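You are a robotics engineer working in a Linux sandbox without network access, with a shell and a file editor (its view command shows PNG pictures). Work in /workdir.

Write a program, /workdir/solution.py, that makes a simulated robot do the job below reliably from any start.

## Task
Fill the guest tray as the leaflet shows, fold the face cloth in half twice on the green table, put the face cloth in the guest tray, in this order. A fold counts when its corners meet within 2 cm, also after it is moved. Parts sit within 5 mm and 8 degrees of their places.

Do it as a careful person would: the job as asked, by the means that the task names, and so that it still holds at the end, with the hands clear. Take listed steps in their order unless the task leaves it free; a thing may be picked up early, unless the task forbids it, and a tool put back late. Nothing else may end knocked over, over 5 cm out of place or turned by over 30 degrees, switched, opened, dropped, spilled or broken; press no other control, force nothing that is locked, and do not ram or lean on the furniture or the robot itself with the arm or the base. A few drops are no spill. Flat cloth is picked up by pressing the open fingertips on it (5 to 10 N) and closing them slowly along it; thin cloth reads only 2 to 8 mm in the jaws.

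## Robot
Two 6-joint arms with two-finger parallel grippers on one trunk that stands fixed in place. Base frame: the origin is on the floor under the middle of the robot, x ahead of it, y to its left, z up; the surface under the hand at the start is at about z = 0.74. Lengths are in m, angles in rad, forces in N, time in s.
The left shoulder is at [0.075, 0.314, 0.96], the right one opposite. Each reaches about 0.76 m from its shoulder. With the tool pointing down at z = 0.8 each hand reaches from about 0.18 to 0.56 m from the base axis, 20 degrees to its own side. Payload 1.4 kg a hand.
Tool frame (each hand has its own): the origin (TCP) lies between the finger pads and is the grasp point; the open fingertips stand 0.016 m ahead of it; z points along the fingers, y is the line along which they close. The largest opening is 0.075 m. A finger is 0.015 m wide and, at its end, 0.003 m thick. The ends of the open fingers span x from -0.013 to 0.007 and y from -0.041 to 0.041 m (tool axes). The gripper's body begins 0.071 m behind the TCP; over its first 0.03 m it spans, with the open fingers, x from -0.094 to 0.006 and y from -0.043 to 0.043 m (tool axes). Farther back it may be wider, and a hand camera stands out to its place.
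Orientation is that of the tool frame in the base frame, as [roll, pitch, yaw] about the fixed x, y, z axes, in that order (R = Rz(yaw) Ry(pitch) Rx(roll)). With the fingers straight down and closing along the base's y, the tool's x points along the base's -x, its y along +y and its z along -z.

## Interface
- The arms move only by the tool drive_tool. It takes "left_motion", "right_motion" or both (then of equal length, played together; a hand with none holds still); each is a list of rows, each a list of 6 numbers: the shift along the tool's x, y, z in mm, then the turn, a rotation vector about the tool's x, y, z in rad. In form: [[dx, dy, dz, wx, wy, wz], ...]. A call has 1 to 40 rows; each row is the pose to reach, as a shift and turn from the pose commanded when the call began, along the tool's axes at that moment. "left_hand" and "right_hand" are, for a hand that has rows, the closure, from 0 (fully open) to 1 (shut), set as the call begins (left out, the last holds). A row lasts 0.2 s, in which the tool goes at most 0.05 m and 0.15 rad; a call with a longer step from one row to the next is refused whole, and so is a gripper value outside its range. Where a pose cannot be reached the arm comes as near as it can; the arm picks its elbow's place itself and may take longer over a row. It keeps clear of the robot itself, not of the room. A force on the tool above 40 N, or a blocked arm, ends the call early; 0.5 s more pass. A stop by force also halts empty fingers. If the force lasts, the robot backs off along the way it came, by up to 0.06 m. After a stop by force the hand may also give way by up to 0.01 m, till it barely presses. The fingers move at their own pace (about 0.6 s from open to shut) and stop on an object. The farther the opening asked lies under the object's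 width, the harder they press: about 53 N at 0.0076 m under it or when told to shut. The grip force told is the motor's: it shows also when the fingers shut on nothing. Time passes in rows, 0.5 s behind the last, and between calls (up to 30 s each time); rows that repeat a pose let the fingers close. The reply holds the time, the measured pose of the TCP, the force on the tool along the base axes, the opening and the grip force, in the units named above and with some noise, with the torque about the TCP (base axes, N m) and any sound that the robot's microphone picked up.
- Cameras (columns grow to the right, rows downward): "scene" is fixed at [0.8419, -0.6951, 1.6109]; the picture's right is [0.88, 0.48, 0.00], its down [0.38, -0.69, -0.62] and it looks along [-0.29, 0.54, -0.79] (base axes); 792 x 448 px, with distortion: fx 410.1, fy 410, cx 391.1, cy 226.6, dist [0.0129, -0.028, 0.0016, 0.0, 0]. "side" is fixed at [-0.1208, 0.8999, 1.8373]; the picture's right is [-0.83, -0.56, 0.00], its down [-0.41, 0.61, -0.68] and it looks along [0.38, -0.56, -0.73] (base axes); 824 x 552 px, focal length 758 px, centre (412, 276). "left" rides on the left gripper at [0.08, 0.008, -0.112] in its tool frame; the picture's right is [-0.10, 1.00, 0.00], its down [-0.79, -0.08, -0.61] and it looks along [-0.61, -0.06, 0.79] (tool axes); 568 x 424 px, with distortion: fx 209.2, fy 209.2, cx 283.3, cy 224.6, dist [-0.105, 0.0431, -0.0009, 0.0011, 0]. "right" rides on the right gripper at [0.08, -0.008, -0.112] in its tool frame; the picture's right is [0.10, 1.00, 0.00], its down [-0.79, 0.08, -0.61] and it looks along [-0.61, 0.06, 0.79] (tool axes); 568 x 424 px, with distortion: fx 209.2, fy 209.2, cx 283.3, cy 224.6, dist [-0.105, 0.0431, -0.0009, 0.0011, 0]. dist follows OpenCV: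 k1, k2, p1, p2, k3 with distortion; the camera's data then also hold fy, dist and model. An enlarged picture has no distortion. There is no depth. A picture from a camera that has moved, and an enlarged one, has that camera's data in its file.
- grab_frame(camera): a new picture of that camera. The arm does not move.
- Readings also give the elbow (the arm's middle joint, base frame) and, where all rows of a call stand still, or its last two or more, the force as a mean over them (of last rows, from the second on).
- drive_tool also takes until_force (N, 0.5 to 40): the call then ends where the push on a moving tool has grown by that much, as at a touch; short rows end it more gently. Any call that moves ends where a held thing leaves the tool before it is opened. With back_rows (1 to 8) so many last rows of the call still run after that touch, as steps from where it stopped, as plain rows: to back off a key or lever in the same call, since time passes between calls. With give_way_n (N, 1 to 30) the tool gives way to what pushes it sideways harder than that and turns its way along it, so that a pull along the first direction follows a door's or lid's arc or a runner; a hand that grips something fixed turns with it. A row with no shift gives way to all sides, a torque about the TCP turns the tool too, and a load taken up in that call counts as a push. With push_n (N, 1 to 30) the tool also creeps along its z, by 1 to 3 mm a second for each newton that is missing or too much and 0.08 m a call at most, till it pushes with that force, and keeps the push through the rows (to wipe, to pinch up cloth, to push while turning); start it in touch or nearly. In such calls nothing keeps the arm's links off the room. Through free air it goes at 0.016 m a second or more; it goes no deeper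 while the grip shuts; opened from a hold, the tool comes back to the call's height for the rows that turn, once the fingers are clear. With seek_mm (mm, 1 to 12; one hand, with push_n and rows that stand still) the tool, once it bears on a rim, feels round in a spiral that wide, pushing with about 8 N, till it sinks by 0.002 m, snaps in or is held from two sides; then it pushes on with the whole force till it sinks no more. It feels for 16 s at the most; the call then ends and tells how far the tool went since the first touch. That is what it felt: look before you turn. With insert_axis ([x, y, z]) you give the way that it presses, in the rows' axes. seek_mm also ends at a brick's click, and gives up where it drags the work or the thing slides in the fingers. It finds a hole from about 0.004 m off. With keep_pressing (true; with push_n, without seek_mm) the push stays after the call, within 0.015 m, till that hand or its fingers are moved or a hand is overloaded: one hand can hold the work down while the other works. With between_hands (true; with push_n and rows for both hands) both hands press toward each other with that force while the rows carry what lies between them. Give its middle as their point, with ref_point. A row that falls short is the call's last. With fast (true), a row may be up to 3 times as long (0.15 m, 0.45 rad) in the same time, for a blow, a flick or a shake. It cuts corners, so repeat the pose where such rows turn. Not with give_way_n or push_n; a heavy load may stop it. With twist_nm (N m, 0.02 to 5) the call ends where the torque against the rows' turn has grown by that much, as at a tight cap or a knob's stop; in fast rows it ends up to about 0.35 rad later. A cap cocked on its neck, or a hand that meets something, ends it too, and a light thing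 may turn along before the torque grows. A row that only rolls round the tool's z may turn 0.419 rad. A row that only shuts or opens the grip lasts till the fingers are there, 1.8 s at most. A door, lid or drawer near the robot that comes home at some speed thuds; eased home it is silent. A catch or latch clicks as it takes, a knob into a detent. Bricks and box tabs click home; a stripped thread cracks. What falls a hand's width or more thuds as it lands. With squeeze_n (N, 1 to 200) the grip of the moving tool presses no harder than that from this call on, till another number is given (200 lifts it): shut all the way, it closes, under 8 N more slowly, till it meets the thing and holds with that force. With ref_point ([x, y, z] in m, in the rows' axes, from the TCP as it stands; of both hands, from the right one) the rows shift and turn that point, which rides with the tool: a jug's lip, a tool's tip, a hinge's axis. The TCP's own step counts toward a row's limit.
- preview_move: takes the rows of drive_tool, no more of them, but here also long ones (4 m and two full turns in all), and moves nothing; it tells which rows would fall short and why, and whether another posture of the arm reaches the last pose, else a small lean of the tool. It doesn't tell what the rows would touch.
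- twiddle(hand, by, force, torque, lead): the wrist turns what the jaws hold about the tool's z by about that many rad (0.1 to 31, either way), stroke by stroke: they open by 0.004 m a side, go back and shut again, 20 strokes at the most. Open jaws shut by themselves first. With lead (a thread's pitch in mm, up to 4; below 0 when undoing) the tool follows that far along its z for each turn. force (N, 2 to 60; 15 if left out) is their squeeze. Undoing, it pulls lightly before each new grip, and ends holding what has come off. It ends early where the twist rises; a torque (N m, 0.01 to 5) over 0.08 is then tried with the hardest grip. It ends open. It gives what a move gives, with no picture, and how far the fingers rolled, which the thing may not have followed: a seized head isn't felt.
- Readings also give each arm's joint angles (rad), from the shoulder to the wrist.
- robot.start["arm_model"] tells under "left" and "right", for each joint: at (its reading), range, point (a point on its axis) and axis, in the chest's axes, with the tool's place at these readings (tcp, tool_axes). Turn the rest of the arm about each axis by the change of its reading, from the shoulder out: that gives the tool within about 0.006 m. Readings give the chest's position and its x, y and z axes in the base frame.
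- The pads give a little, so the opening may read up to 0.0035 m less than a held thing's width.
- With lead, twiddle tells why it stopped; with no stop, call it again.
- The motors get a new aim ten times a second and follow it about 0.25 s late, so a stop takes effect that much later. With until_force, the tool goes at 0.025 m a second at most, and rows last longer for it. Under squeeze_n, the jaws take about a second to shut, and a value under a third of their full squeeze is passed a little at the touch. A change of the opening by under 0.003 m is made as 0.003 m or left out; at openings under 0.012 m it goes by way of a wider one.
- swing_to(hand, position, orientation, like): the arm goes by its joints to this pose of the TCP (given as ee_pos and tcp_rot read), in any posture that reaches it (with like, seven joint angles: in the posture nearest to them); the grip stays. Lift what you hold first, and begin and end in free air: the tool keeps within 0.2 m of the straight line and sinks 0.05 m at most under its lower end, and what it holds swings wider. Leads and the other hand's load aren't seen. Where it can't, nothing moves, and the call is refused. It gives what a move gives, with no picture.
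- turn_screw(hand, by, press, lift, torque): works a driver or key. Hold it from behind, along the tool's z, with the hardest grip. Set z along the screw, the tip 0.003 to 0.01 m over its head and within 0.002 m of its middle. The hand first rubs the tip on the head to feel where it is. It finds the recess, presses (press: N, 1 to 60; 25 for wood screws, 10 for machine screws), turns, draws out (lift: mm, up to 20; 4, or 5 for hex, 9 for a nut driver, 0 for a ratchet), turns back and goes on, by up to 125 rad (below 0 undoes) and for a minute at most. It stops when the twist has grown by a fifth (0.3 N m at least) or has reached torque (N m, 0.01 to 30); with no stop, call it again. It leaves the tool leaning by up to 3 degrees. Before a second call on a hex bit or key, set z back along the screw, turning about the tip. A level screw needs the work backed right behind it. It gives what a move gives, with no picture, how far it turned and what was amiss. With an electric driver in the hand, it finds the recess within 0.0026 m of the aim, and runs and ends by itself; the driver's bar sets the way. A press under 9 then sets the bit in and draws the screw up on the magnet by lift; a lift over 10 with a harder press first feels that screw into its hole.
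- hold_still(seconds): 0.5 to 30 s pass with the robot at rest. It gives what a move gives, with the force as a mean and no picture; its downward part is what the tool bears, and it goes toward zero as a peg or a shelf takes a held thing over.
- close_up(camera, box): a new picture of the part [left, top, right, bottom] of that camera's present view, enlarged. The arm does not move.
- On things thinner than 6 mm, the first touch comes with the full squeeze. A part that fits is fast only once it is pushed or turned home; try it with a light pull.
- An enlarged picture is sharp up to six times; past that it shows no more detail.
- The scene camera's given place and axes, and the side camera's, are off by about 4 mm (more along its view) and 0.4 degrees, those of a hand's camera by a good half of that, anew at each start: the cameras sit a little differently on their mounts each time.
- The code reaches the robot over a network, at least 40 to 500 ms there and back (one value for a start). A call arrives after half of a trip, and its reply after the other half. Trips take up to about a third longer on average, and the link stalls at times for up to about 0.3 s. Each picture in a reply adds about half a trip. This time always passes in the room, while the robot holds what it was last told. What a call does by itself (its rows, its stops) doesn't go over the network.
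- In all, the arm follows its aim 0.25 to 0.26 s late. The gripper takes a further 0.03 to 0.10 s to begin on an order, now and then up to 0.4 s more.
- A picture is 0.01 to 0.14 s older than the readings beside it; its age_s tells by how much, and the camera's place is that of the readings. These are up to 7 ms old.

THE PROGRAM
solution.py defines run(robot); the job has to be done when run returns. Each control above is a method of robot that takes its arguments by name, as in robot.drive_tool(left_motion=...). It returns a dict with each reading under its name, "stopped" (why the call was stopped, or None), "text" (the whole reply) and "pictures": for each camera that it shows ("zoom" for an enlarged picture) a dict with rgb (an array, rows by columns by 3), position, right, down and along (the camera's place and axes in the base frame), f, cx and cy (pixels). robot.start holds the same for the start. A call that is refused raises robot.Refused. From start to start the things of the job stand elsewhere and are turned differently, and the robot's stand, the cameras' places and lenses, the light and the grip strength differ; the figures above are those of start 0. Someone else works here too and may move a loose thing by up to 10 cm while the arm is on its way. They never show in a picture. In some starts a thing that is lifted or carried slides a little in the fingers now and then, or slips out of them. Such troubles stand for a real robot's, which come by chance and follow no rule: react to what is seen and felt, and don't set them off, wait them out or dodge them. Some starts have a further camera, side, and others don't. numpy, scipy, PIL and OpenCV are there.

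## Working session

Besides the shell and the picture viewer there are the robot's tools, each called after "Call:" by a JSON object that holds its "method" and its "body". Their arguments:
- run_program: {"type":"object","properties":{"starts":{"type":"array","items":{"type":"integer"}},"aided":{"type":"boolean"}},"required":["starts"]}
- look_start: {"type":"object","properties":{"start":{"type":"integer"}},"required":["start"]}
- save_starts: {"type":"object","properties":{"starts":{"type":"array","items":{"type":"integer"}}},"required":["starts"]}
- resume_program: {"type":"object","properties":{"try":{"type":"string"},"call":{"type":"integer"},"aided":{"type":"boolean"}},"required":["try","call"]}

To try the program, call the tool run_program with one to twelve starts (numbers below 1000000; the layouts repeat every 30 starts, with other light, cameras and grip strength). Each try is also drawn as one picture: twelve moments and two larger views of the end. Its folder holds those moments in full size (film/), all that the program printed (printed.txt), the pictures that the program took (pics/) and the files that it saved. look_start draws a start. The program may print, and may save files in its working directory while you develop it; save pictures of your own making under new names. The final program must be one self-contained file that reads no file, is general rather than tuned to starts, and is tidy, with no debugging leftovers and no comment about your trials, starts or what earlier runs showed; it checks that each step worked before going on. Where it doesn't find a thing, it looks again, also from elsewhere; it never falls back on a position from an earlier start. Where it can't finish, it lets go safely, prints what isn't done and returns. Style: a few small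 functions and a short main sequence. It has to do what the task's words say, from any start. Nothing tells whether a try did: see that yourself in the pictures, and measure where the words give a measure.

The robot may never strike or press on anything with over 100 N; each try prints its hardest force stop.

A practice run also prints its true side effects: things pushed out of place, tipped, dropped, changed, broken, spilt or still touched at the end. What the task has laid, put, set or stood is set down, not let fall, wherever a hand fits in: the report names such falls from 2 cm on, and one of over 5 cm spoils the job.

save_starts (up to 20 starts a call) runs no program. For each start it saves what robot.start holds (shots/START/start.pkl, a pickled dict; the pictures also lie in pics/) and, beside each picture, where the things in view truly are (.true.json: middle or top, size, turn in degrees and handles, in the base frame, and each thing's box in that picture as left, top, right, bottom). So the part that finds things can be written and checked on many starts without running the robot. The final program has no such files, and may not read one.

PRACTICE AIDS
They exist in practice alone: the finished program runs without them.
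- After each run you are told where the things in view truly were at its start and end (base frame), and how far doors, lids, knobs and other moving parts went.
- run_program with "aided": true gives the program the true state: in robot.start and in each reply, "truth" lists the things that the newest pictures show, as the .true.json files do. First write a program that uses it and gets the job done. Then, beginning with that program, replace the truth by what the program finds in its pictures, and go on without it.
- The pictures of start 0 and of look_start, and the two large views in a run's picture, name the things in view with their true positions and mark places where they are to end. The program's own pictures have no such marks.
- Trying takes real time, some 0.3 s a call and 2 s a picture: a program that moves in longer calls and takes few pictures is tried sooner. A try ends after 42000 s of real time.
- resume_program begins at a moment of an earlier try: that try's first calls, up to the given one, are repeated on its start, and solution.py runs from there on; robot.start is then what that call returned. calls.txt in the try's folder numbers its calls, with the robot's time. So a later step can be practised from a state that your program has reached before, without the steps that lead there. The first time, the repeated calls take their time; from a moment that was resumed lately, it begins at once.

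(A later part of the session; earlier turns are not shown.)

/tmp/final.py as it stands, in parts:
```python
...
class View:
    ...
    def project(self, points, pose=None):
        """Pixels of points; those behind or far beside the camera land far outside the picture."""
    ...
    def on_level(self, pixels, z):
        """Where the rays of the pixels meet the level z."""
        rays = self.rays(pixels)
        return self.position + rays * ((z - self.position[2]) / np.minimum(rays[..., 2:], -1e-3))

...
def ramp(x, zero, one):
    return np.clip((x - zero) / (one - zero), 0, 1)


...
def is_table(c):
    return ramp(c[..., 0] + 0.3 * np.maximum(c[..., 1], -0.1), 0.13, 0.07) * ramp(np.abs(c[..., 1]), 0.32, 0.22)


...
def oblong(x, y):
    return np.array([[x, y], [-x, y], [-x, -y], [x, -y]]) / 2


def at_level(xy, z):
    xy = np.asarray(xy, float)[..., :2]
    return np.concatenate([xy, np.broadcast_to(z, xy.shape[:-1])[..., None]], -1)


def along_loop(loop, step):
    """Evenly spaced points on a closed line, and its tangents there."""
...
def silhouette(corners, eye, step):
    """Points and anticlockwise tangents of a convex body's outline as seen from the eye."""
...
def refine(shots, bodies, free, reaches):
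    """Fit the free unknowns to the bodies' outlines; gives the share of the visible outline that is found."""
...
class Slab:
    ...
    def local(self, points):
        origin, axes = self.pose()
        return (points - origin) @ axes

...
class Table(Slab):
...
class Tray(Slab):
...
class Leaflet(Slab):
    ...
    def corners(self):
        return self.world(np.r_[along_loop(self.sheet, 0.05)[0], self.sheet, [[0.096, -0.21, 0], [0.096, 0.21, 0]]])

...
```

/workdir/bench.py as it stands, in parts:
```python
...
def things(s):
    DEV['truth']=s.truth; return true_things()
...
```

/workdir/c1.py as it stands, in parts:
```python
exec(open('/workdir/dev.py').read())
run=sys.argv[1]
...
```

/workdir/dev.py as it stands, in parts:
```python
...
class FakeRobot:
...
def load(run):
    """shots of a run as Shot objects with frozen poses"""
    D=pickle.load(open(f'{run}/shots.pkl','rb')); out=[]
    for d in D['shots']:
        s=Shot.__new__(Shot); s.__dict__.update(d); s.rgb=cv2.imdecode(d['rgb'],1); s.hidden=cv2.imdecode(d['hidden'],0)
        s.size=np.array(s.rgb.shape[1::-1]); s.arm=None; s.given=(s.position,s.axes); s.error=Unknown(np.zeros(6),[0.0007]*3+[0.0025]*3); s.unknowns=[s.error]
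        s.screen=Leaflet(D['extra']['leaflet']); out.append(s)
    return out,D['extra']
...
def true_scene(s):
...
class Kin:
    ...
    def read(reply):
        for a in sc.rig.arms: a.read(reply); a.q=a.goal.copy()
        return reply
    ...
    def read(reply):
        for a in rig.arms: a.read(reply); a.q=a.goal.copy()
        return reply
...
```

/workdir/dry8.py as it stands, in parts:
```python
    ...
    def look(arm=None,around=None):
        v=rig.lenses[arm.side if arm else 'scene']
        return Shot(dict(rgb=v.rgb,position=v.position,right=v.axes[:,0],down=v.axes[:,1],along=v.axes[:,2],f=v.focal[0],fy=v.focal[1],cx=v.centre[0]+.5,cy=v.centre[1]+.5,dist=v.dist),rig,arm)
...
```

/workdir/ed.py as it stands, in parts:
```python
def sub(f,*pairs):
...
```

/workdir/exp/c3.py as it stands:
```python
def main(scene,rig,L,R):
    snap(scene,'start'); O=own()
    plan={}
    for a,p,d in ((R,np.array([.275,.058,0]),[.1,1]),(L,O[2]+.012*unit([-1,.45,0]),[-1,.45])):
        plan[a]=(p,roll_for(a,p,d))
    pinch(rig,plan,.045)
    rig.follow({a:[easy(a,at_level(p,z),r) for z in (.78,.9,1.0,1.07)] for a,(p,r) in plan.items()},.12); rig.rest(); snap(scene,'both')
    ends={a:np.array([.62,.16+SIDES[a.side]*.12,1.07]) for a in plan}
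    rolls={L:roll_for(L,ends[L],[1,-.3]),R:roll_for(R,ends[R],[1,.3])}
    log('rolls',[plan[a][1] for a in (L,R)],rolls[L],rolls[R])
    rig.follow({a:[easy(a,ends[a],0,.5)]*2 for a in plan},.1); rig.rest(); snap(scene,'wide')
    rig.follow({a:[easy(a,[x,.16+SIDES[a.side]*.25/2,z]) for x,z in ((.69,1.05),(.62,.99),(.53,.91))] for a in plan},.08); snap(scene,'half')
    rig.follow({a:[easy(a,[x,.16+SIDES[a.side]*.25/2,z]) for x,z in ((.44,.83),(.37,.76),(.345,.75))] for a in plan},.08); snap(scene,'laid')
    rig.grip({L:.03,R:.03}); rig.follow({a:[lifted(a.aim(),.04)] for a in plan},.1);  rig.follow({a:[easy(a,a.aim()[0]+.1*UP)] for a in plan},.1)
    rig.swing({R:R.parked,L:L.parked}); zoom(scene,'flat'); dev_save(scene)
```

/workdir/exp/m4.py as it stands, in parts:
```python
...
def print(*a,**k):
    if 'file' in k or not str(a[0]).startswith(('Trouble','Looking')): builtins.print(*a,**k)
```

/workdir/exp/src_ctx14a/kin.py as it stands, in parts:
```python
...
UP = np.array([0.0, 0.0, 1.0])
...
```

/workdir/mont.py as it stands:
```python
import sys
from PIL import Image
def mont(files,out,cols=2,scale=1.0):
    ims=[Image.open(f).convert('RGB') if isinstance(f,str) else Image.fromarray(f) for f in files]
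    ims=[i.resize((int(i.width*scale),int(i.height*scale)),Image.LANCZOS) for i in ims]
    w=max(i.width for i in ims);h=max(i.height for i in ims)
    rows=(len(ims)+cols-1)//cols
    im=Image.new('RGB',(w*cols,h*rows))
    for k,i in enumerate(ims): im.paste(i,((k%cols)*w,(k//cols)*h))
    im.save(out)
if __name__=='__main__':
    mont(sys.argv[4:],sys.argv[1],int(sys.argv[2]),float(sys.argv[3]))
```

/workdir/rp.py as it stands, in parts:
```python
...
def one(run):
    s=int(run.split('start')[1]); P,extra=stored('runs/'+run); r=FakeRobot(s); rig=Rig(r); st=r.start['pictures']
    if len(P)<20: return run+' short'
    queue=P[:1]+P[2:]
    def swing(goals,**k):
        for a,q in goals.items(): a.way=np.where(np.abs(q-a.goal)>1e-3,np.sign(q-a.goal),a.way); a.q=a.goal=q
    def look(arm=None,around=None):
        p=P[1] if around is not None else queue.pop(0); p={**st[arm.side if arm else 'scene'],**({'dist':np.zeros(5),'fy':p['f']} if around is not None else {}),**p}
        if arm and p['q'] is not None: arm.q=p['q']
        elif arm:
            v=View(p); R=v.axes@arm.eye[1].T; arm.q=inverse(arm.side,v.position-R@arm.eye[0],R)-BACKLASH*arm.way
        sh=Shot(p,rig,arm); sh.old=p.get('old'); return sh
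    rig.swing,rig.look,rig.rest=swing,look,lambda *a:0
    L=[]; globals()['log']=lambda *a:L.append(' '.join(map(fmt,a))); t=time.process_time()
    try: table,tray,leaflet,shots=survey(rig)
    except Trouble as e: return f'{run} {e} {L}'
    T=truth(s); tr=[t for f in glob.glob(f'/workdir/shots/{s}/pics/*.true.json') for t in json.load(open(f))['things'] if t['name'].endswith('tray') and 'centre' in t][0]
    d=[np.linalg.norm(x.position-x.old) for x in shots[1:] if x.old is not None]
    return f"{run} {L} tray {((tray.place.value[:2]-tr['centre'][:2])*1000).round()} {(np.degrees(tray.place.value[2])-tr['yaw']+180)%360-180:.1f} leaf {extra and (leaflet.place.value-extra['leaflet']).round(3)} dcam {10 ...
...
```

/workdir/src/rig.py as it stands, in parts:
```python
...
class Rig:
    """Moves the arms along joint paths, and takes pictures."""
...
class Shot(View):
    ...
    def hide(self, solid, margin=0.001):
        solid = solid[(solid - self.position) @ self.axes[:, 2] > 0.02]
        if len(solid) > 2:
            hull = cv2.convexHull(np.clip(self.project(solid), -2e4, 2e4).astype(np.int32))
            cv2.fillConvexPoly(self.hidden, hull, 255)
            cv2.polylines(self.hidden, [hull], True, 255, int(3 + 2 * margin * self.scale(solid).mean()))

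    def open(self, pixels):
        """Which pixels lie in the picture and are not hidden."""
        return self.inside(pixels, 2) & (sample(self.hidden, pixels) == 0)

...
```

```bash
cd /workdir && cat > c2.py <<'E'
exec(open('/workdir/dev.py').read())
log=lambda *a:None
keep=lambda *a:None
sc_=lambda inner, outer: is_table(inner) * ramp(outer[..., 0], 0.15, 0.3)
def A(self,eye): return [(*along_loop(at_level(oblong(*self.size), -0.001), 0.012),sc_)]
def B(self,eye):
    p,t=along_loop(at_level(oblong(*self.size), -0.001), 0.012)
    k=np.sum((eye-p)*np.cross(t,UP),1)<0.25
    return [(p[k],t[k],sc_)]
def C(self,eye):
    return [(*silhouette(np.r_[at_level(oblong(*self.size), -0.001),at_level(oblong(*self.size), -0.029)],eye,0.012),sc_)]
res=[]
for s in sorted(int(os.path.basename(d)) for d in glob.glob('shots/*') if os.path.basename(d).isdigit()):
    try: sc=true_scene(s)
    except Exception as e: print(s,'skip',repr(e)[:50]); continue
    T={}
    for f in glob.glob(f'shots/{s}/pics/*.true.json'):
        for t in json.load(open(f))['things']:
            n=t['name'].split()[-1]
            if n=='tray' and 'top' in t: continue
            T[n]=t
    sc.table=Table([*T['table'].get('centre',T['table'].get('top'))[:2],np.radians((T['table']['yaw']+45)%90-45)])
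    sc.tray=Tray([*T['tray']['centre'][:2],np.radians(T['tray']['yaw'])])
    out=[];sh=[]
    for V in (A,B,C):
        Table.outlines=V
        rig=Rig(FakeRobot(s)); rig.screen=sc.leaflet
        shot=rig.look(); shot.hide(sc.leaflet.corners(),.01)
        refine([shot],[sc.table],shot.unknowns,(12,6))
        sh.append(refine([shot],[sc.table,sc.tray],shot.unknowns,(12,6,3,3)))
        if V is A: P=at_level(np.array([[.25,-.15],[.25,.15],[.55,.15],[.55,-.15]]),.74); px=shot.project(P)
        out.append(shot.on_level(px,.74))
    e=sc.table.local(shot.position)
    print(s,e.round(2),np.round(sh,2),[round(np.linalg.norm(out[i]-out[j],axis=1).max()*1000,1) for i,j in((0,1),(0,2),(1,2))])
E
python3 c2.py 2>&1 | awk '{print}' | head -90
```

```text
0 [ 0.23 -0.75  0.87] [0.84 0.89 0.82] [np.float64(0.3), np.float64(0.2), np.float64(0.2)]
1 [0.63 0.55 0.85] [0.76 0.83 0.78] [np.float64(0.3), np.float64(1.5), np.float64(1.2)]
2 [ 0.48 -0.58  0.91] [0.83 0.83 0.78] [np.float64(0.0), np.float64(1.5), np.float64(1.5)]
3 [0.5  0.69 0.82] [0.82 0.82 0.85] [np.float64(0.0), np.float64(0.5), np.float64(0.5)]
4 [ 0.24 -0.86  0.74] [0.77 0.85 0.77] [np.float64(0.2), np.float64(0.1), np.float64(0.1)]
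5 [ 0.62 -0.51  0.83] [0.76 0.85 0.82] [np.float64(1.2), np.float64(1.7), np.float64(0.5)]
6 [-0.51 -0.42  1.04] [0.89 0.89 0.84] [np.float64(0.0), np.float64(0.6), np.float64(0.6)]
7 [0.27 0.8  0.89] [0.91 0.91 0.89] [np.float64(0.1), np.float64(0.1), np.float64(0.0)]
8 [ 0.45 -0.63  0.88] [0.85 0.85 0.79] [np.float64(0.0), np.float64(1.1), np.float64(1.1)]
9 [-0.05 -0.9   0.72] [0.68 0.77 0.69] [np.float64(0.0), np.float64(0.2), np.float64(0.2)]
10 [ 0.63 -0.31  0.94] [0.8  0.89 0.83] [np.float64(0.1), np.float64(0.3), np.float64(0.3)]
11 [ 0.91 -0.27  1.18] [0.75 0.85 0.8 ] [np.float64(0.1), np.float64(0.3), np.float64(0.3)]
12 [0.75 0.36 1.29] [0.84 0.92 0.88] [np.float64(0.1), np.float64(0.2), np.float64(0.1)]
13 [ 0.53 -0.41  0.97] [0.82 0.82 0.88] [np.float64(0.0), np.float64(0.2), np.float64(0.2)]
14 [ 0.26 -0.57  1.01] [0.79 0.79 0.8 ] [np.float64(0.0), np.float64(0.1), np.float64(0.1)]
15 [ 0.62 -0.59  0.75] [0.78 0.87 0.8 ] [np.float64(1.0), np.float64(0.3), np.float64(1.1)]
16 [-0.35  0.58  1.05] [0.59 0.59 0.58] [np.float64(0.0), np.float64(1.8), np.float64(1.8)]
17 [-0.43  0.6   1.07] [0.86 0.86 0.9 ] [np.float64(0.0), np.float64(3.1), np.float64(3.1)]
18 [-0.31 -0.87  0.69] [0.75 0.75 0.71] [np.float64(0.8), np.float64(0.8), np.float64(0.0)]
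19 [ 0.68 -0.35  0.89] [0.75 0.83 0.78] [np.float64(0.0), np.float64(0.4), np.float64(0.4)]
20 [ 0.35 -0.79  0.79] [0.83 0.89 0.81] [np.float64(0.2), np.float64(0.4), np.float64(0.2)]
21 [ 0.61 -0.43  0.91] [0.71 0.79 0.75] [np.float64(0.0), np.float64(0.0), np.float64(0.1)]
22 [-0.49  0.6   1.05] [0.85 0.85 0.83] [np.float64(0.0), np.float64(3.2), np.float64(3.2)]
23 [ 0.61 -0.57  0.8 ] [0.77 0.85 0.77] [np.float64(0.2), np.float64(0.3), np.float64(0.2)]
24 [0.68 0.07 1.  ] [0.9  0.93 0.9 ] [np.float64(0.0), np.float64(0.2), np.float64(0.2)]
25 [ 0.62 -0.53  0.82] [0.79 0.87 0.79] [np.float64(1.3), np.float64(0.3), np.float64(1.0)]
26 [0.45 0.43 1.03] [0.8  0.8  0.83] [np.float64(0.0), np.float64(0.5), np.float64(0.5)]
27 [-0.6  -0.3   1.06] [0.97 0.97 0.8 ] [np.float64(0.0), np.float64(5.8), np.float64(5.8)]
28 [ 0.7  -0.21  0.93] [0.79 0.9  0.84] [np.float64(0.0), np.float64(0.3), np.float64(0.3)]
29 [ 0.69 -0.14  0.95] [0.83 0.95 0.87] [np.float64(0.0), np.float64(0.5), np.float64(0.4)]
30 [-0.7   1.04  0.84] [0.67 0.79 0.68] [np.float64(2.7), np.float64(2.2), np.float64(0.5)]
31 [ 0.48 -0.32  1.05] [0.89 0.89 0.93] [np.float64(0.0), np.float64(0.4), np.float64(0.4)]
32 [0.79 0.85 0.99] [0.79 0.9  0.79] [np.float64(0.6), np.float64(0.8), np.float64(0.4)]
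33 [ 0.35 -0.72  0.86] [0.81 0.86 0.85] [np.float64(0.3), np.float64(0.3), np.float64(0.3)]
34 [0.27 0.8  0.88] [0.86 0.89 0.87] [np.float64(0.0), np.float64(0.1), np.float64(0.1)]
35 [0.91 0.87 0.89] [0.7  0.86 0.74] [np.float64(1.2), np.float64(1.0), np.float64(0.5)]
36 [-0.47 -0.46  1.03] [0.9 0.9 0.8] [np.float64(0.0), np.float64(0.5), np.float64(0.5)]
37 [ 0.33 -0.8   0.81] [0.83 0.89 0.8 ] [np.float64(0.5), np.float64(0.4), np.float64(0.1)]
38 [ 0.1  -0.75  0.9 ] [0.84 0.82 0.73] [np.float64(0.7), np.float64(0.7), np.float64(0.1)]
39 [ 0.52 -0.59  0.84] [0.76 0.76 0.8 ] [np.float64(0.0), np.float64(0.7), np.float64(0.7)]
100 [ 0.12 -0.83  0.83] [0.79 0.79 0.7 ] [np.float64(0.4), np.float64(0.3), np.float64(0.1)]
101 [-0.58 -0.68  1.36] [0.77 0.77 0.68] [np.float64(0.0), np.float64(0.6), np.float64(0.6)]
102 [ 0.68 -0.24  0.91] [0.84 0.96 0.89] [np.float64(0.1), np.float64(0.0), np.float64(0.1)]
103 [ 0.18 -0.86  0.76] [0.7  0.75 0.67] [np.float64(0.3), np.float64(0.2), np.float64(0.1)]
104 [ 0.47 -0.59  0.9 ] [0.82 0.82 0.79] [np.float64(0.0), np.float64(0.9), np.float64(0.9)]
105 [-0.39  0.5   1.04] [0.7  0.7  0.71] [np.float64(0.0), np.float64(1.4), np.float64(1.4)]
106 [ 0.49 -0.36  1.02] [0.96 0.96 0.96] [np.float64(0.0), np.float64(1.8), np.float64(1.8)]
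107 [-0.51  0.53  1.08] [0.89 0.89 0.83] [np.float64(0.0), np.float64(1.5), np.float64(1.5)]
108 [ 0.13 -0.72  0.92] [0.82 0.81 0.75] [np.float64(1.0), np.float64(0.8), np.float64(0.2)]
109 [0.53 0.34 1.05] [0.82 0.82 0.89] [np.float64(0.0), np.float64(0.3), np.float64(0.3)]
110 [ 0.54 -0.49  0.92] [0.79 0.79 0.79] [np.float64(0.0), np.float64(2.1), np.float64(2.1)]
111 [ 0.33 -0.51  1.04] [0.85 0.85 0.86] [np.float64(0.0), np.float64(0.0), np.float64(0.0)]
112 [-0.5   0.76  1.34] [0.83 0.85 0.87] [np.float64(0.1), np.float64(2.9), np.float64(2.8)]
113 [0.25 0.82 0.83] [0.9  0.92 0.9 ] [np.float64(0.2), np.float64(0.1), np.float64(0.1)]
114 [0.18 0.86 0.82] [0.82 0.83 0.8 ] [np.float64(0.4), np.float64(0.5), np.float64(0.1)]
115 [ 0.37 -0.77  0.8 ] [0.8  0.83 0.77] [np.float64(0.2), np.float64(0.6), np.float64(0.5)]
116 [-0.54  0.78  0.76] [0.62 0.66 0.64] [np.float64(7.8), np.float64(6.9), np.float64(0.9)]
117 [-0.25  1.2   0.95] [0.6  0.74 0.7 ] [np.float64(0.3), np.float64(0.4), np.float64(0.4)]
118 [ 0.33 -0.67  0.92] [0.91 0.91 0.89] [np.float64(0.0), np.float64(0.3), np.float64(0.3)]
119 [0.28 0.9  0.71] [0.84 0.89 0.87] [np.float64(0.1), np.float64(1.3), np.float64(1.2)]
140 [ 0.18 -0.76  0.91] [0.82 0.85 0.78] [np.float64(0.3), np.float64(0.2), np.float64(0.1)]
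141 [0.44 0.54 1.03] [0.9 0.9 0.9] [np.float64(0.0), np.float64(1.3), np.float64(1.3)]
142 [-0.41  0.71  0.95] [0.81 0.88 0.87] [np.float64(1.1), np.float64(2.8), np.float64(1.7)]
143 [-0.45  0.61  0.97] [0.8  0.8  0.79] [np.float64(0.0), np.float64(1.0), np.float64(1.0)]
144 [0.48 0.78 0.67] [0.83 0.87 0.86] [np.float64(0.1), np.float64(2.8), np.float64(2.9)]
145 [-0.36  0.63  1.07] [0.74 0.74 0.74] [np.float64(0.0), np.float64(0.9), np.float64(0.9)]
146 [ 0.7  -0.15  0.92] [0.74 0.85 0.79] [np.float64(0.1), np.float64(0.1), np.float64(0.1)]
147 [-0.3   1.16  1.  ] [0.57 0.76 0.72] [np.float64(11.7), np.float64(12.1), np.float64(0.7)]
148 [ 0.69 -0.08  0.94] [0.83 0.95 0.89] [np.float64(0.0), np.float64(0.4), np.float64(0.4)]
149 [ 0.64 -0.41  0.9 ] [0.7  0.78 0.74] [np.float64(0.1), np.float64(0.1), np.float64(0.2)]
150 [0.53 0.3  1.03] [0.87 0.87 0.9 ] [np.float64(0.0), np.float64(0.1), np.float64(0.1)]
151 [0.25 0.61 1.06] [0.87 0.87 0.88] [np.float64(0.0), np.float64(0.5), np.float64(0.5)]
152 [ 0.8 -0.2  0.8] [0.8  0.87 0.81] [np.float64(0.0), np.float64(0.3), np.float64(0.3)]
153 [0.27 0.66 0.95] [0.92 0.92 0.93] [np.float64(0.0), np.float64(0.2), np.float64(0.2)]
154 [-0.49 -1.17  0.91] [0.78 0.87 0.8 ] [np.float64(0.1), np.float64(3.4), np.float64(3.4)]
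155 [-0.4   0.57  1.05] [0.85 0.85 0.85] [np.float64(0.0), np.float64(0.7), np.float64(0.7)]
156 [0.28 0.8  0.81] [0.78 0.82 0.82] [np.float64(0.2), np.float64(0.8), np.float64(0.6)]
157 [0.19 0.88 0.82] [0.81 0.83 0.81] [np.float64(0.0), np.float64(0.1), np.float64(0.1)]
158 [ 0.39 -0.8   0.72] [0.83 0.86 0.77] [np.float64(0.3), np.float64(0.8), np.float64(0.7)]
201 [-0.84  1.4   1.14] [0.74 0.95 0.9 ] [np.float64(31.7), np.float64(27.1), np.float64(15.8)]
```

```bash
cd /workdir && python3 - <<'E'
s=open('c2.py').read()
s=s.replace("for s in sorted(int(os.path.basename(d)) for d in glob.glob('shots/*') if os.path.basename(d).isdigit()):","for s in (201,147,116,27,154,22,144,112,30,0):")
s=s.replace("        out.append(shot.on_level(px,.74))\n","""        out.append(shot.on_level(px,.74))
        E=[]
        for t in json.load(open(glob.glob(f'shots/{s}/pics/*scene.true.json')[0]))['things']:
            n=t['name'].split()[-1]
            if n in('pot','candle','dish','soap') and 'box' in t:
                b=np.array(t['box'],float); c=np.array(t['centre']); E.append((shot.on_level((b[:2]+b[2:])/2-.5,c[2])-c)[:2]*1000)
        print('   ',V.__name__,np.round(np.mean(E,0),1),len(E))
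""")
open('c3.py','w').write(s)
E
python3 c3.py 2>&1 | cut -c1-60
```

```text
    A [  0.6 -23.9] 4
    B [2.3 3.1] 4
    C [-7.7 -1.3] 4
201 [-0.84  1.4   1.14] [0.74 0.95 0.9 ] [np.float64(31.7), 
    A [  5.2 -13. ] 4
    B [0.6 0.3] 4
    C [0.5 0.7] 4
147 [-0.3   1.16  1.  ] [0.57 0.76 0.72] [np.float64(11.7), 
    A [ 1.9 -6.2] 4
    B [-0.3  2.2] 4
    C [-0.3  1.3] 4
116 [-0.54  0.78  0.76] [0.62 0.66 0.64] [np.float64(7.8), n
    A [-1.6  0.6] 4
    B [-1.6  0.6] 4
    C [-8.1  1.1] 4
27 [-0.6  -0.3   1.06] [0.97 0.97 0.8 ] [np.float64(0.0), np
    A [-0.3 -0.6] 4
    B [-0.3 -0.6] 4
    C [-2.8  0.8] 4
154 [-0.49 -1.17  0.91] [0.78 0.87 0.8 ] [np.float64(0.1), n
    A [1.3 0.3] 4
    B [1.3 0.3] 4
    C [0.2 2.8] 4
22 [-0.49  0.6   1.05] [0.85 0.85 0.83] [np.float64(0.0), np
    A [-0.8 -1.3] 4
    B [-0.9 -1.4] 4
    C [0.5 2. ] 4
144 [0.48 0.78 0.67] [0.83 0.87 0.86] [np.float64(0.1), np.f
    A [0.4 0.4] 4
    B [0.3 0.4] 4
    C [-0.8  2.6] 4
112 [-0.5   0.76  1.34] [0.83 0.85 0.87] [np.float64(0.1), n
    A [-0.8 -0.5] 4
    B [-0.4  2.9] 4
    C [-0.3  2.2] 4
30 [-0.7   1.04  0.84] [0.67 0.79 0.68] [np.float64(2.7), np
    A [-0.8  0.5] 4
    B [-0.8  0.6] 4
    C [-0.7  0.6] 4
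0 [ 0.23 -0.75  0.87] [0.84 0.89 0.82] [np.float64(0.3), np.
```

```bash
cd /workdir && python3 - <<'E'
from ed import sub
sub('src/things.py','''        return [(*along_loop(at_level(oblong(*self.size), -0.001), 0.012),
                 lambda inner, outer: is_table(inner) * ramp(outer[..., 0], 0.15, 0.3))]
''','''        """The edges of the top, but for those under which the eye sees the side face, which is just as green."""
        points, tangents = along_loop(at_level(oblong(*self.size), -0.001), 0.012)
        sharp = np.sum((eye - points) * np.cross(tangents, UP), 1) < 0.25
        return [(points[sharp], tangents[sharp], lambda inner, outer: is_table(inner) * ramp(outer[..., 0], 0.15, 0.3))]
''')
E
cat src/stow.py
```

```text
# ----------------------------------------------------------- filling the tray

HOVER, SQUEEZE = 0.06, 14
LEANS = (0.05, -0.1, 0.2, -0.25, 0.35, 0.5, -0.45, 0.62, 0.72, 0.8, 0.86, 0.92)


def lifted(pose, height):
    return pose[0] + height * UP, pose[1]


def hold_at(part, lean):
    """The tool's pose in the part's frame for a grip with this lean."""
    axes, height = hand_axes(0, lean), min(part.grip + 0.07 * (lean - 0.9) * (0.9 < lean < 1.1), part.height - 0.005)
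    return height * UP - axes @ [-0.002, 0, TIP - (part.bite if part.stands() else 0.45 * part.radius)], axes


def lean_of(hold):
    return np.arctan2(hold[1][0, 2], -hold[1][2, 2])


def jaws(part, spare):
    return min(2 * (part.radius + spare), OPENING)


def ease(arm, pose, margin=0.03):
    """How comfortably an arm reaches a pose and the air above it (0 at best), or None."""
    postures = [arm.solve(*lifted(pose, height), margin) for height in (-0.005, HOVER)]
    if any(q is None for q in postures):
        return None
    spare = np.minimum(postures - arm.limits[:, 0], arm.limits[:, 1] - postures).min(0)
    return -np.sum(ramp(spare, np.array([0.2, 0.2, 0.6, 0.2, 0.3, 0.3]), 0) ** 2) - 0.02 * postures[0][5] ** 2


def crowding(scene, arm, pose, part, gap, leeway=0.0):
    """How close a hand comes to other things on its way down to a pose; infinite if it meets them."""
    room = np.min([scene.room(arm, arm.solve(*lifted(pose, height)), gap, part)[:, :3] for height in (0.006, 0.03, HOVER)], 0)
    room[0, 2] -= 0.006
    toes = pose[0] + block((-0.02, -gap / 2, TIP), (0.006, gap / 2, TIP), 1) @ pose[1].T
    by_rim = ramp(np.abs(scene.tray.inset(toes) - 0.004).min(), 0.018, 0.006) * (tips(pose)[2] < TABLE_Z + Tray.height + 0.002)
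    return np.sum(ramp(room, 0.015, 0) ** 2) + 0.3 * by_rim if room.min() > -leeway else np.inf


def best_approach(scene, arm, part, hold, origin, gap, posture=np.eye(3)):
    """The rating and the tool's pose of the best heading for a hold on a part at origin."""
    turns = [posture @ turn(2, angle) for angle in np.radians(np.arange(0, 360, 10))]
    poses = [(origin + axes @ hold[0], axes @ hold[1]) for axes in turns]
    rated = [(e + scene.favoured @ pose[1][:2, 1], pose) for pose in poses if (e := ease(arm, pose)) is not None]
    best = -np.inf, None
    for rating, pose in sorted(rated, key=first, reverse=True):
        if rating > best[0]:
            best = max(best, (rating - crowding(scene, arm, pose, part, gap), pose), key=first)
    return best


def release_point(scene, part):
    """The lowest that a part's foot goes into its seat with the fingertips still over the rim."""
    seat, depth = scene.seat(part)
    return seat + max(depth + 0.009 - part.grip, 0) * UP


def seating(scene, arm, part, hold):
    """The best approach to the part's seat, for a hand that is upright enough to see into it and leaves the foot free."""
    if not -0.35 < lean_of(hold) < 0.6 or tips(hold)[2] < 0.55 * (part.grip - part.bite):
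        return -np.inf, None
    return best_approach(scene, arm, part, hold, release_point(scene, part), jaws(part, 0.005))


def seatings(scene, part):
    """The rating of each arm and lean that can seat the part."""
    ratings = {(arm, lean): seating(scene, arm, part, hold_at(part, lean))[0] - 4 * (lean - 0.05) ** 2
               for arm in scene.rig.arms for lean in LEANS}
    return {key: rating for key, rating in ratings.items() if rating > -np.inf}


def plan_pick(scene, part):
    """The arm and the tool's pose to pick a part, if possible so that it can go straight to its seat."""
    onward = seatings(scene, part)
    by_relay = max(onward.values(), default=0) - 1.0
    (origin, axes), options = part.pose(), []
    if np.linalg.norm(origin - scene.seat(part)[0]) < 0.015:
        origin[2] = max(origin[2], release_point(scene, part)[2])
    leans = LEANS + (-0.62, -0.75) + ((0.98, 1.04) if part.stands() else (1.57, -1.57, 1.9))
    for arm, lean in itertools.product(scene.rig.arms, leans):
        rating, pose = best_approach(scene, arm, part, hold_at(part, lean), origin, jaws(part, 0.009), axes)
        options.append((rating - lean ** 2 + max(onward.get((arm, lean), by_relay), by_relay), arm, pose))
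    rating, arm, pose = max(options, key=first)
    log("pick", part.name, arm.side, rating, by_relay)
    return arm, pose


def plan_relay(scene, arm, part, lying=False):
    """The tool's pose to stand a held part where it can be taken anew for its seat, or to lay it so that it can be righted."""
    onward, postures, extent = seatings(scene, part), STANDING, part.radius
    if lying or abs(lean_of(arm.hold)) > 1.15:
        onward, postures, extent = {(arm, 0.92): 0, (arm, -0.75): 0}, LYING[5:14:2], part.height / 2
    taker, gap = max(onward, key=onward.get)[0] if onward else scene.rig.right, jaws(part, 0.009)
    spots = scene.spots(0.02, 0.04)
    free = np.min(scene.clearances(spots + 0.01 * UP, part)[1:], 0) - extent
    free[scene.tray.covers(spots)] = 0
    merit = -3 * ramp(free, 0.05, 0) ** 2 - 100 * (free < 0.015) - 3 * ramp(scene.table.inset(spots), 0.11, 0.03) ** 2
    for reacher in (arm, taker):
        merit -= ((np.linalg.norm((spots - reacher.base)[:, :2], axis=1) - 0.38) / 0.15) ** 4
    options = []
    for (spot, score), axes in itertools.product(peaks(spots, merit, 10, 0.04), postures):
        origin = scene.resting(part, spot, axes)
        rating, pose = best_approach(scene, arm, part, arm.hold, origin, gap, axes)
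        if pose and score > -100:
            ways = [best_approach(scene, a, part, hold_at(part, lean), origin, gap, axes)[0] + onward[a, lean]
                    for a, lean in onward if a is taker]
            options.append((rating + max(ways + [-20]) + 0.5 * score, pose))
    if not options and postures is STANDING:
        return plan_relay(scene, arm, part, lying=True)
    if not options:
        raise Trouble(f"there is no room to put down the {part.name}")
    log("relay", max(options, key=first)[0], max(options, key=first)[1][0])
    return max(options, key=first)[1]


def hold_of(part, tool):
    """The tool's pose in the frame of a part that its jaws have centred."""
    axes = part.pose()[1]
    pinched, axis = (part.world(part.grip * UP) - tool[0]) @ tool[1] * [1, 0, 1], unit(axes[:, 2] @ tool[1] * [1, 0, 1])
    frame = np.array([np.cross([0, 1, 0], axis), [0, 1, 0], axis])
    return frame @ (part.grip * axis - pinched), frame


def holding(arm):
    """Whether the jaws still stand at the width of their load."""
    if arm.load and not -0.006 < arm.gap - 2 * arm.load.radius < 0.004:
        arm.load = None
    return arm.load is not None


def close_look(scene, arm, *points):
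    return scene.rig.look(arm, np.concatenate([point + block([-0.04] * 3, [0.04] * 3, 1) for point in points]))


def sight_part(part, shot):
    """Measure a loose part in a close shot, setting out from all round where it should be; gives the share found."""
    (origin, axes), best = part.pose(), (-1, None)
    for shift in [np.zeros(3), 0.007 * UP, *at_level(ring(0.011, 6), 0.0), -0.007 * UP]:
        if best[0] < 0.8:
            part.put(origin + shift, axes, (0.01, 0.01, 0.005, *leeway_to_turn(axes, 0.1)))
            best = max(best, (fit_part(part, [shot], 0.005), part.pose()), key=first)
    part.put(*best[1])
    return best[0]


def pick(scene, arm, part, pose):
    """Look at a part from just above it, grip it and lift it."""
    rig, gap, planned = scene.rig, jaws(part, 0.009), part.world(part.grip * UP)
    travel(scene, arm, arm.solve(*lifted(pose, HOVER)), gap)
    shot = close_look(scene, arm, *(part.middle() + at_level(ring(0.012, 6), 0.0)))
    share = sight_part(part, shot)
    pose = pose[0] + part.world(part.grip * UP) - planned, pose[1]
    log("close", part.name, share, (part.world(part.grip * UP) - planned) * 1000, "true", dev_true(part))
    if share < 0.55:
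        part.frame = None
        scene.locate(part, [shot], STANDING + LYING)
        raise Trouble(f"the {part.name} is not as it was")
    if ease(arm, pose, 0) is None or crowding(scene, arm, lifted(pose, 0.003), part, gap, 0.002) == np.inf:
        raise Trouble(f"there is no room at the {part.name}")
    rig.follow({arm: [lifted(pose, 0.6 * HOVER), lifted(pose, 0.006), lifted(pose, 0.002), pose, pose]}, 0.07)
    rig.settle(arm, pose[0], 0.0025, weights=(1, 1, 1 if part.stands() else 0.25))
    rig.grip({arm: 0.0}, SQUEEZE, 6)
    arm.load, arm.hold = part, hold_of(part, arm.pose())
    log("gripped", arm.gap, arm.hold[0])
    if holding(arm):
        rig.follow({arm: [lifted(pose, 0.01), lifted(pose, HOVER)]}, 0.08)
    if not holding(arm):
        raise Trouble(f"the {part.name} is not in the fingers")


def tell_top_from_foot(scene, part):
    """Take that end of a lying part of one colour for its top which shows more detail: a stamp or a wick."""
    shots = list(shots_around(scene, part.middle(), leftwards(part.pose()[1][:, 2])))
    scene.locate(part, shots, LYING)
    (origin, axes), face = part.pose(), np.concatenate([ring(radius) for radius in np.linspace(0, 0.65 * part.radius, 15)])
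    shots.sort(key=lambda shot: shot.position @ axes[:, 2])
    foot, top = [np.abs(sample(cv2.Laplacian(np.sqrt(shot.smooth), -1), shot.project(part.world(at_level(face, height))))).std()
                 for shot, height in ((shots[0], 0.0), (shots[-1], part.height))]
    log("ends", foot, top, axes[:, 2], [unit(shot.position - part.middle()) @ axes[:, 2] for shot in shots])
    if foot > top:
        part.put(origin + part.height * axes[:, 2], turn(2, np.pi) @ axes)


def inspect_load(arm, shot, doubt):
    """Measure how a part sits in the fingers."""
    part = arm.load
    share = measure(part, shot, carried(arm.pose(), arm.hold), doubt)
    log("load", part.name, share, part.place.value * 1000, "true", dev_true(part))
    if share > 0.45:
        arm.hold = hold_of(part, arm.pose())
    else:
        part.put(*carried(arm.pose(), arm.hold))


def upright_at(arm, foot, tool=None):
    """The tool's pose that has the load upright with its foot at a point."""
    position, axes = tool or arm.pose()
    origin, frame = arm.load.pose()
    righting = spin(np.cross(frame[:, 2], UP))
    return foot + righting @ (position - origin), righting @ axes


def unhand(scene, arm, spare):
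    part, arm.load = arm.load, None
    scene.rig.grip({arm: jaws(part, spare)})
    scene.rig.follow({arm: [lifted(arm.aim(), 0.01), lifted(arm.aim(), HOVER)]}, 0.07)


def put_down(scene, arm, pose):
    """Set the load on the table."""
    rig, part, (foot, axes) = scene.rig, arm.load, carried(pose, arm.hold)
    travel(scene, arm, arm.solve(*lifted(pose, HOVER)))
    inspect_load(arm, close_look(scene, arm, arm.pose()[0]), 0.002)
    if part.stands():
        pose = upright_at(arm, foot)
    rig.follow({arm: [lifted(pose, height) for height in (0.03, 0.008, 0.004, 0.001, -0.002, -0.003)]}, 0.07)
    log("stood", (arm.pose()[0] - pose[0]) * 1000)
    part.put(foot, axes)
    unhand(scene, arm, 0.011)


def sight_seat(scene, arm, doubt, enough):
    """Measure the load and its seat in one picture; the tool's pose that has the foot level with the seat's rim."""
    part = arm.load
    shot = close_look(scene, arm, arm.pose()[0], *(scene.seat(part)[0] + at_level(ring(0.035, 6), 0.0)))
    inspect_load(arm, shot, doubt)
    shot.hide(part.world(part.corners))
    before = shot.pose()
    if not scene.follow_tray([shot], enough=enough):
        raise Trouble("the tray is not where it was")
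    if part.name == "soap":
        fit_part(scene.parts[0], [shot], 0.002)
    seat, depth = scene.seat(part)
    after = shot.pose()
    return upright_at(arm, before[0] + before[1] @ after[1].T @ (seat + depth * UP - after[0]))


def insert(scene, arm, pose):
    """Lower the load into its seat; where it catches on the rim, rub a squat part round, and else try a little aside."""
    rig, part = scene.rig, arm.load
    travel(scene, arm, arm.solve(*lifted(pose, HOVER)))
    rim = sight_seat(scene, arm, 0.002, 0.4)
    if not seating(scene, arm, part, arm.hold)[1]:
        raise Trouble(f"the {part.name} is badly held")
    sink = scene.seat(part)[0][2] + scene.seat(part)[1] - release_point(scene, part)[2] + 0.002
    enough = max(0.004, sink - 0.0065)
    for aside in at_level([[0, 0], [0, 0], *-ring(0.0014, 4)], 0.0):
        rig.follow({arm: [lifted(rim, height) for height in (0.02, 0.012, 0.008, 0.007, 0.007, 0.007)]}, 0.06)
        rim = sight_seat(scene, arm, 0.001, 0.16)
        foot = rim[0] - rim[1] @ arm.pose()[1].T @ (arm.pose()[0] - part.pose()[0]) + aside
        rig.settle(arm, arm.pose()[0] + 0.9 * (foot - part.pose()[0]), 0.0006, (3, 4), (1, 1, 0))
        above, height = arm.aim(), arm.aim()[0][2] - rim[0][2]
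        log("above", (arm.pose()[0] - rim[0]) * 1000, "true offset", dev_offset(scene, part))
        rig.follow({arm: [lifted(above, -height - sink)] * 2}, 0.015)
        log("sunk", (arm.pose()[0] - rim[0]) * 1000, "true offset", dev_offset(scene, part))
        if rim[0][2] - arm.pose()[0][2] < enough and part.height < 3 * part.radius:
            turns = np.linspace(0, 1, 30)
            circles = at_level(np.resize(ring(0.004, 10), (30, 2)) * (0.3 + 0.7 * turns[:, None]), -height - sink)
            rig.follow({arm: [(above[0] + offset, above[1]) for offset in [*circles, circles[0] * UP]]})
            log("rubbed", (arm.pose()[0] - rim[0]) * 1000, "true offset", dev_offset(scene, part))
        if rim[0][2] - arm.pose()[0][2] > enough:
            part.put(scene.seat(part)[0], np.eye(3))
            return unhand(scene, arm, 0.005)
    raise Trouble(f"the {part.name} does not go into its place")


def stands_in_seat(scene, part, shots):
    """Whether shots from several sides show a part upright and as low as it gets only in its seat."""
    (seat, depth), fits = scene.seat(part), []
    for lean in (0.35, 0.03):
        part.put(seat, np.eye(3), (0.005, 0.005, 0.003, lean, lean, 1e-4), depth)
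        fit_part(part, shots, 0.004)
        share = refine(shots, [part], [part.place] + [shot.error for shot in shots], (6, 3, 2))
        fits.append((share, np.linalg.norm(part.place.value / [0.014, 0.014, 0.006, 0.13, 0.13, 1]) < 1))
    log("seated", len(shots), part.name, share, part.place.value * 1000, "true offset", dev_offset(scene, part), fits)
    return any(sits and share > max(0.44, max(fits)[0] - 0.1) for share, sits in fits)


def is_seated(scene, arm, part):
    """Look whether a part sits level in its seat; if it does not seem to, look again from several sides."""
    middle = part.middle()
    shot = close_look(scene, arm, *(middle + at_level(ring(0.03, 6), 0.0)))
    scene.follow_tray([shot])
    seat, depth = scene.seat(part)
    share = measure(part, shot, (seat, np.eye(3)), 0.002, depth)
    log("seated", 1, part.name, share, part.place.value * 1000, "true offset", dev_offset(scene, part))
    if share > 0.5 and np.all(np.linalg.norm(part.place.value.reshape(2, 3), axis=1) < [0.005, 0.11]) and not DEV.get("doubt"):
        return True
    with contextlib.suppress(Trouble):
        return stands_in_seat(scene, part, list(shots_around(scene, middle, unit(arm.base[:2] - middle[:2]), 0.07)))
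    return False


def back_off(scene):
    """After a trouble: let empty fingers open, and raise the hands off the table."""
    scene.rig.rest()
    for arm in scene.rig.arms:
        low = TABLE_Z + 0.09 - arm.aim()[0][2]
        with contextlib.suppress(Trouble):
            if not holding(arm) and low > 0:
                scene.rig.grip({arm: arm.gap + 0.014})
        with contextlib.suppress(Trouble):
            if low > 0:
                scene.rig.follow({arm: [lifted(arm.aim(), low)]}, 0.07)


def take_stock(scene, shots):
    """Find the tray, the cloth and the loose parts; if need be from all lookouts, and also lying on their sides."""
    found, missing = scene.find_tray_again(shots), scene.update(shots, STANDING)
    if missing or not found:
        shots = look_round(scene, range(len(LOOKOUTS)))
        found, missing = scene.find_tray_again(shots), scene.update(shots, STANDING + LYING)
    log("stock", found, [part.name for part in missing])
    for part in missing:
        part.frame = None
    if not found:
        raise Trouble("the tray is not found")


def move_on(scene, part):
    """Take a part one step on: into its seat, or to where the hand for that can take it."""
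    arm = next((arm for arm in scene.rig.arms if arm.load), None)
    if not arm:
        if not part.frame:
            raise Trouble(f"the {part.name} is not found")
        if part.head is part.foot and not part.stands():
            tell_top_from_foot(scene, part)
        arm, pose = plan_pick(scene, part)
        if not pose:
            raise Trouble(f"the {part.name} is out of reach")
        make_way(scene, arm)
        pick(scene, arm, part, pose)
    pose = seating(scene, arm, part, arm.hold)[1]
    if not pose:
        return put_down(scene, arm, plan_relay(scene, arm, part))
    insert(scene, arm, pose)
    part.stowed = is_seated(scene, arm, part)
    if not part.stowed:
        raise Trouble(f"the {part.name} does not sit in its place")


def stow(scene, part):
    """Put a part in its place, looking round anew after each trouble, and at length favouring other headings."""
    for attempt in range(12):
        scene.favoured = 0.6 * (attempt > 3) * turn(2, 2.4 * attempt)[:2, 0]
        try:
            move_on(scene, part)
        except Trouble as trouble:
            log("TROUBLE", trouble)
            print(f"Looking again: {trouble}.")
            back_off(scene)
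            take_stock(scene, look_round(scene))
        if part.stowed:
            return
    raise Trouble(f"the {part.name} does not get to its place")


def fill_tray(scene):
    for part in scene.parts:
        if not part.stowed:
            stow(scene, part)


def check_parts(scene):
    """Look once more at the parts in the tray, of which the dish goes with the soap; tells whether all are in place."""
    for part in scene.parts[1:]:
        ratings = seatings(scene, part)
        if part.stowed and ratings:
            arm, lean = max(ratings, key=ratings.get)
            make_way(scene, arm)
            travel(scene, arm, arm.solve(*lifted(seating(scene, arm, part, hold_at(part, lean))[1], HOVER)), OPENING)
            part.stowed = is_seated(scene, arm, part)
    return all(part.stowed for part in scene.parts)
```

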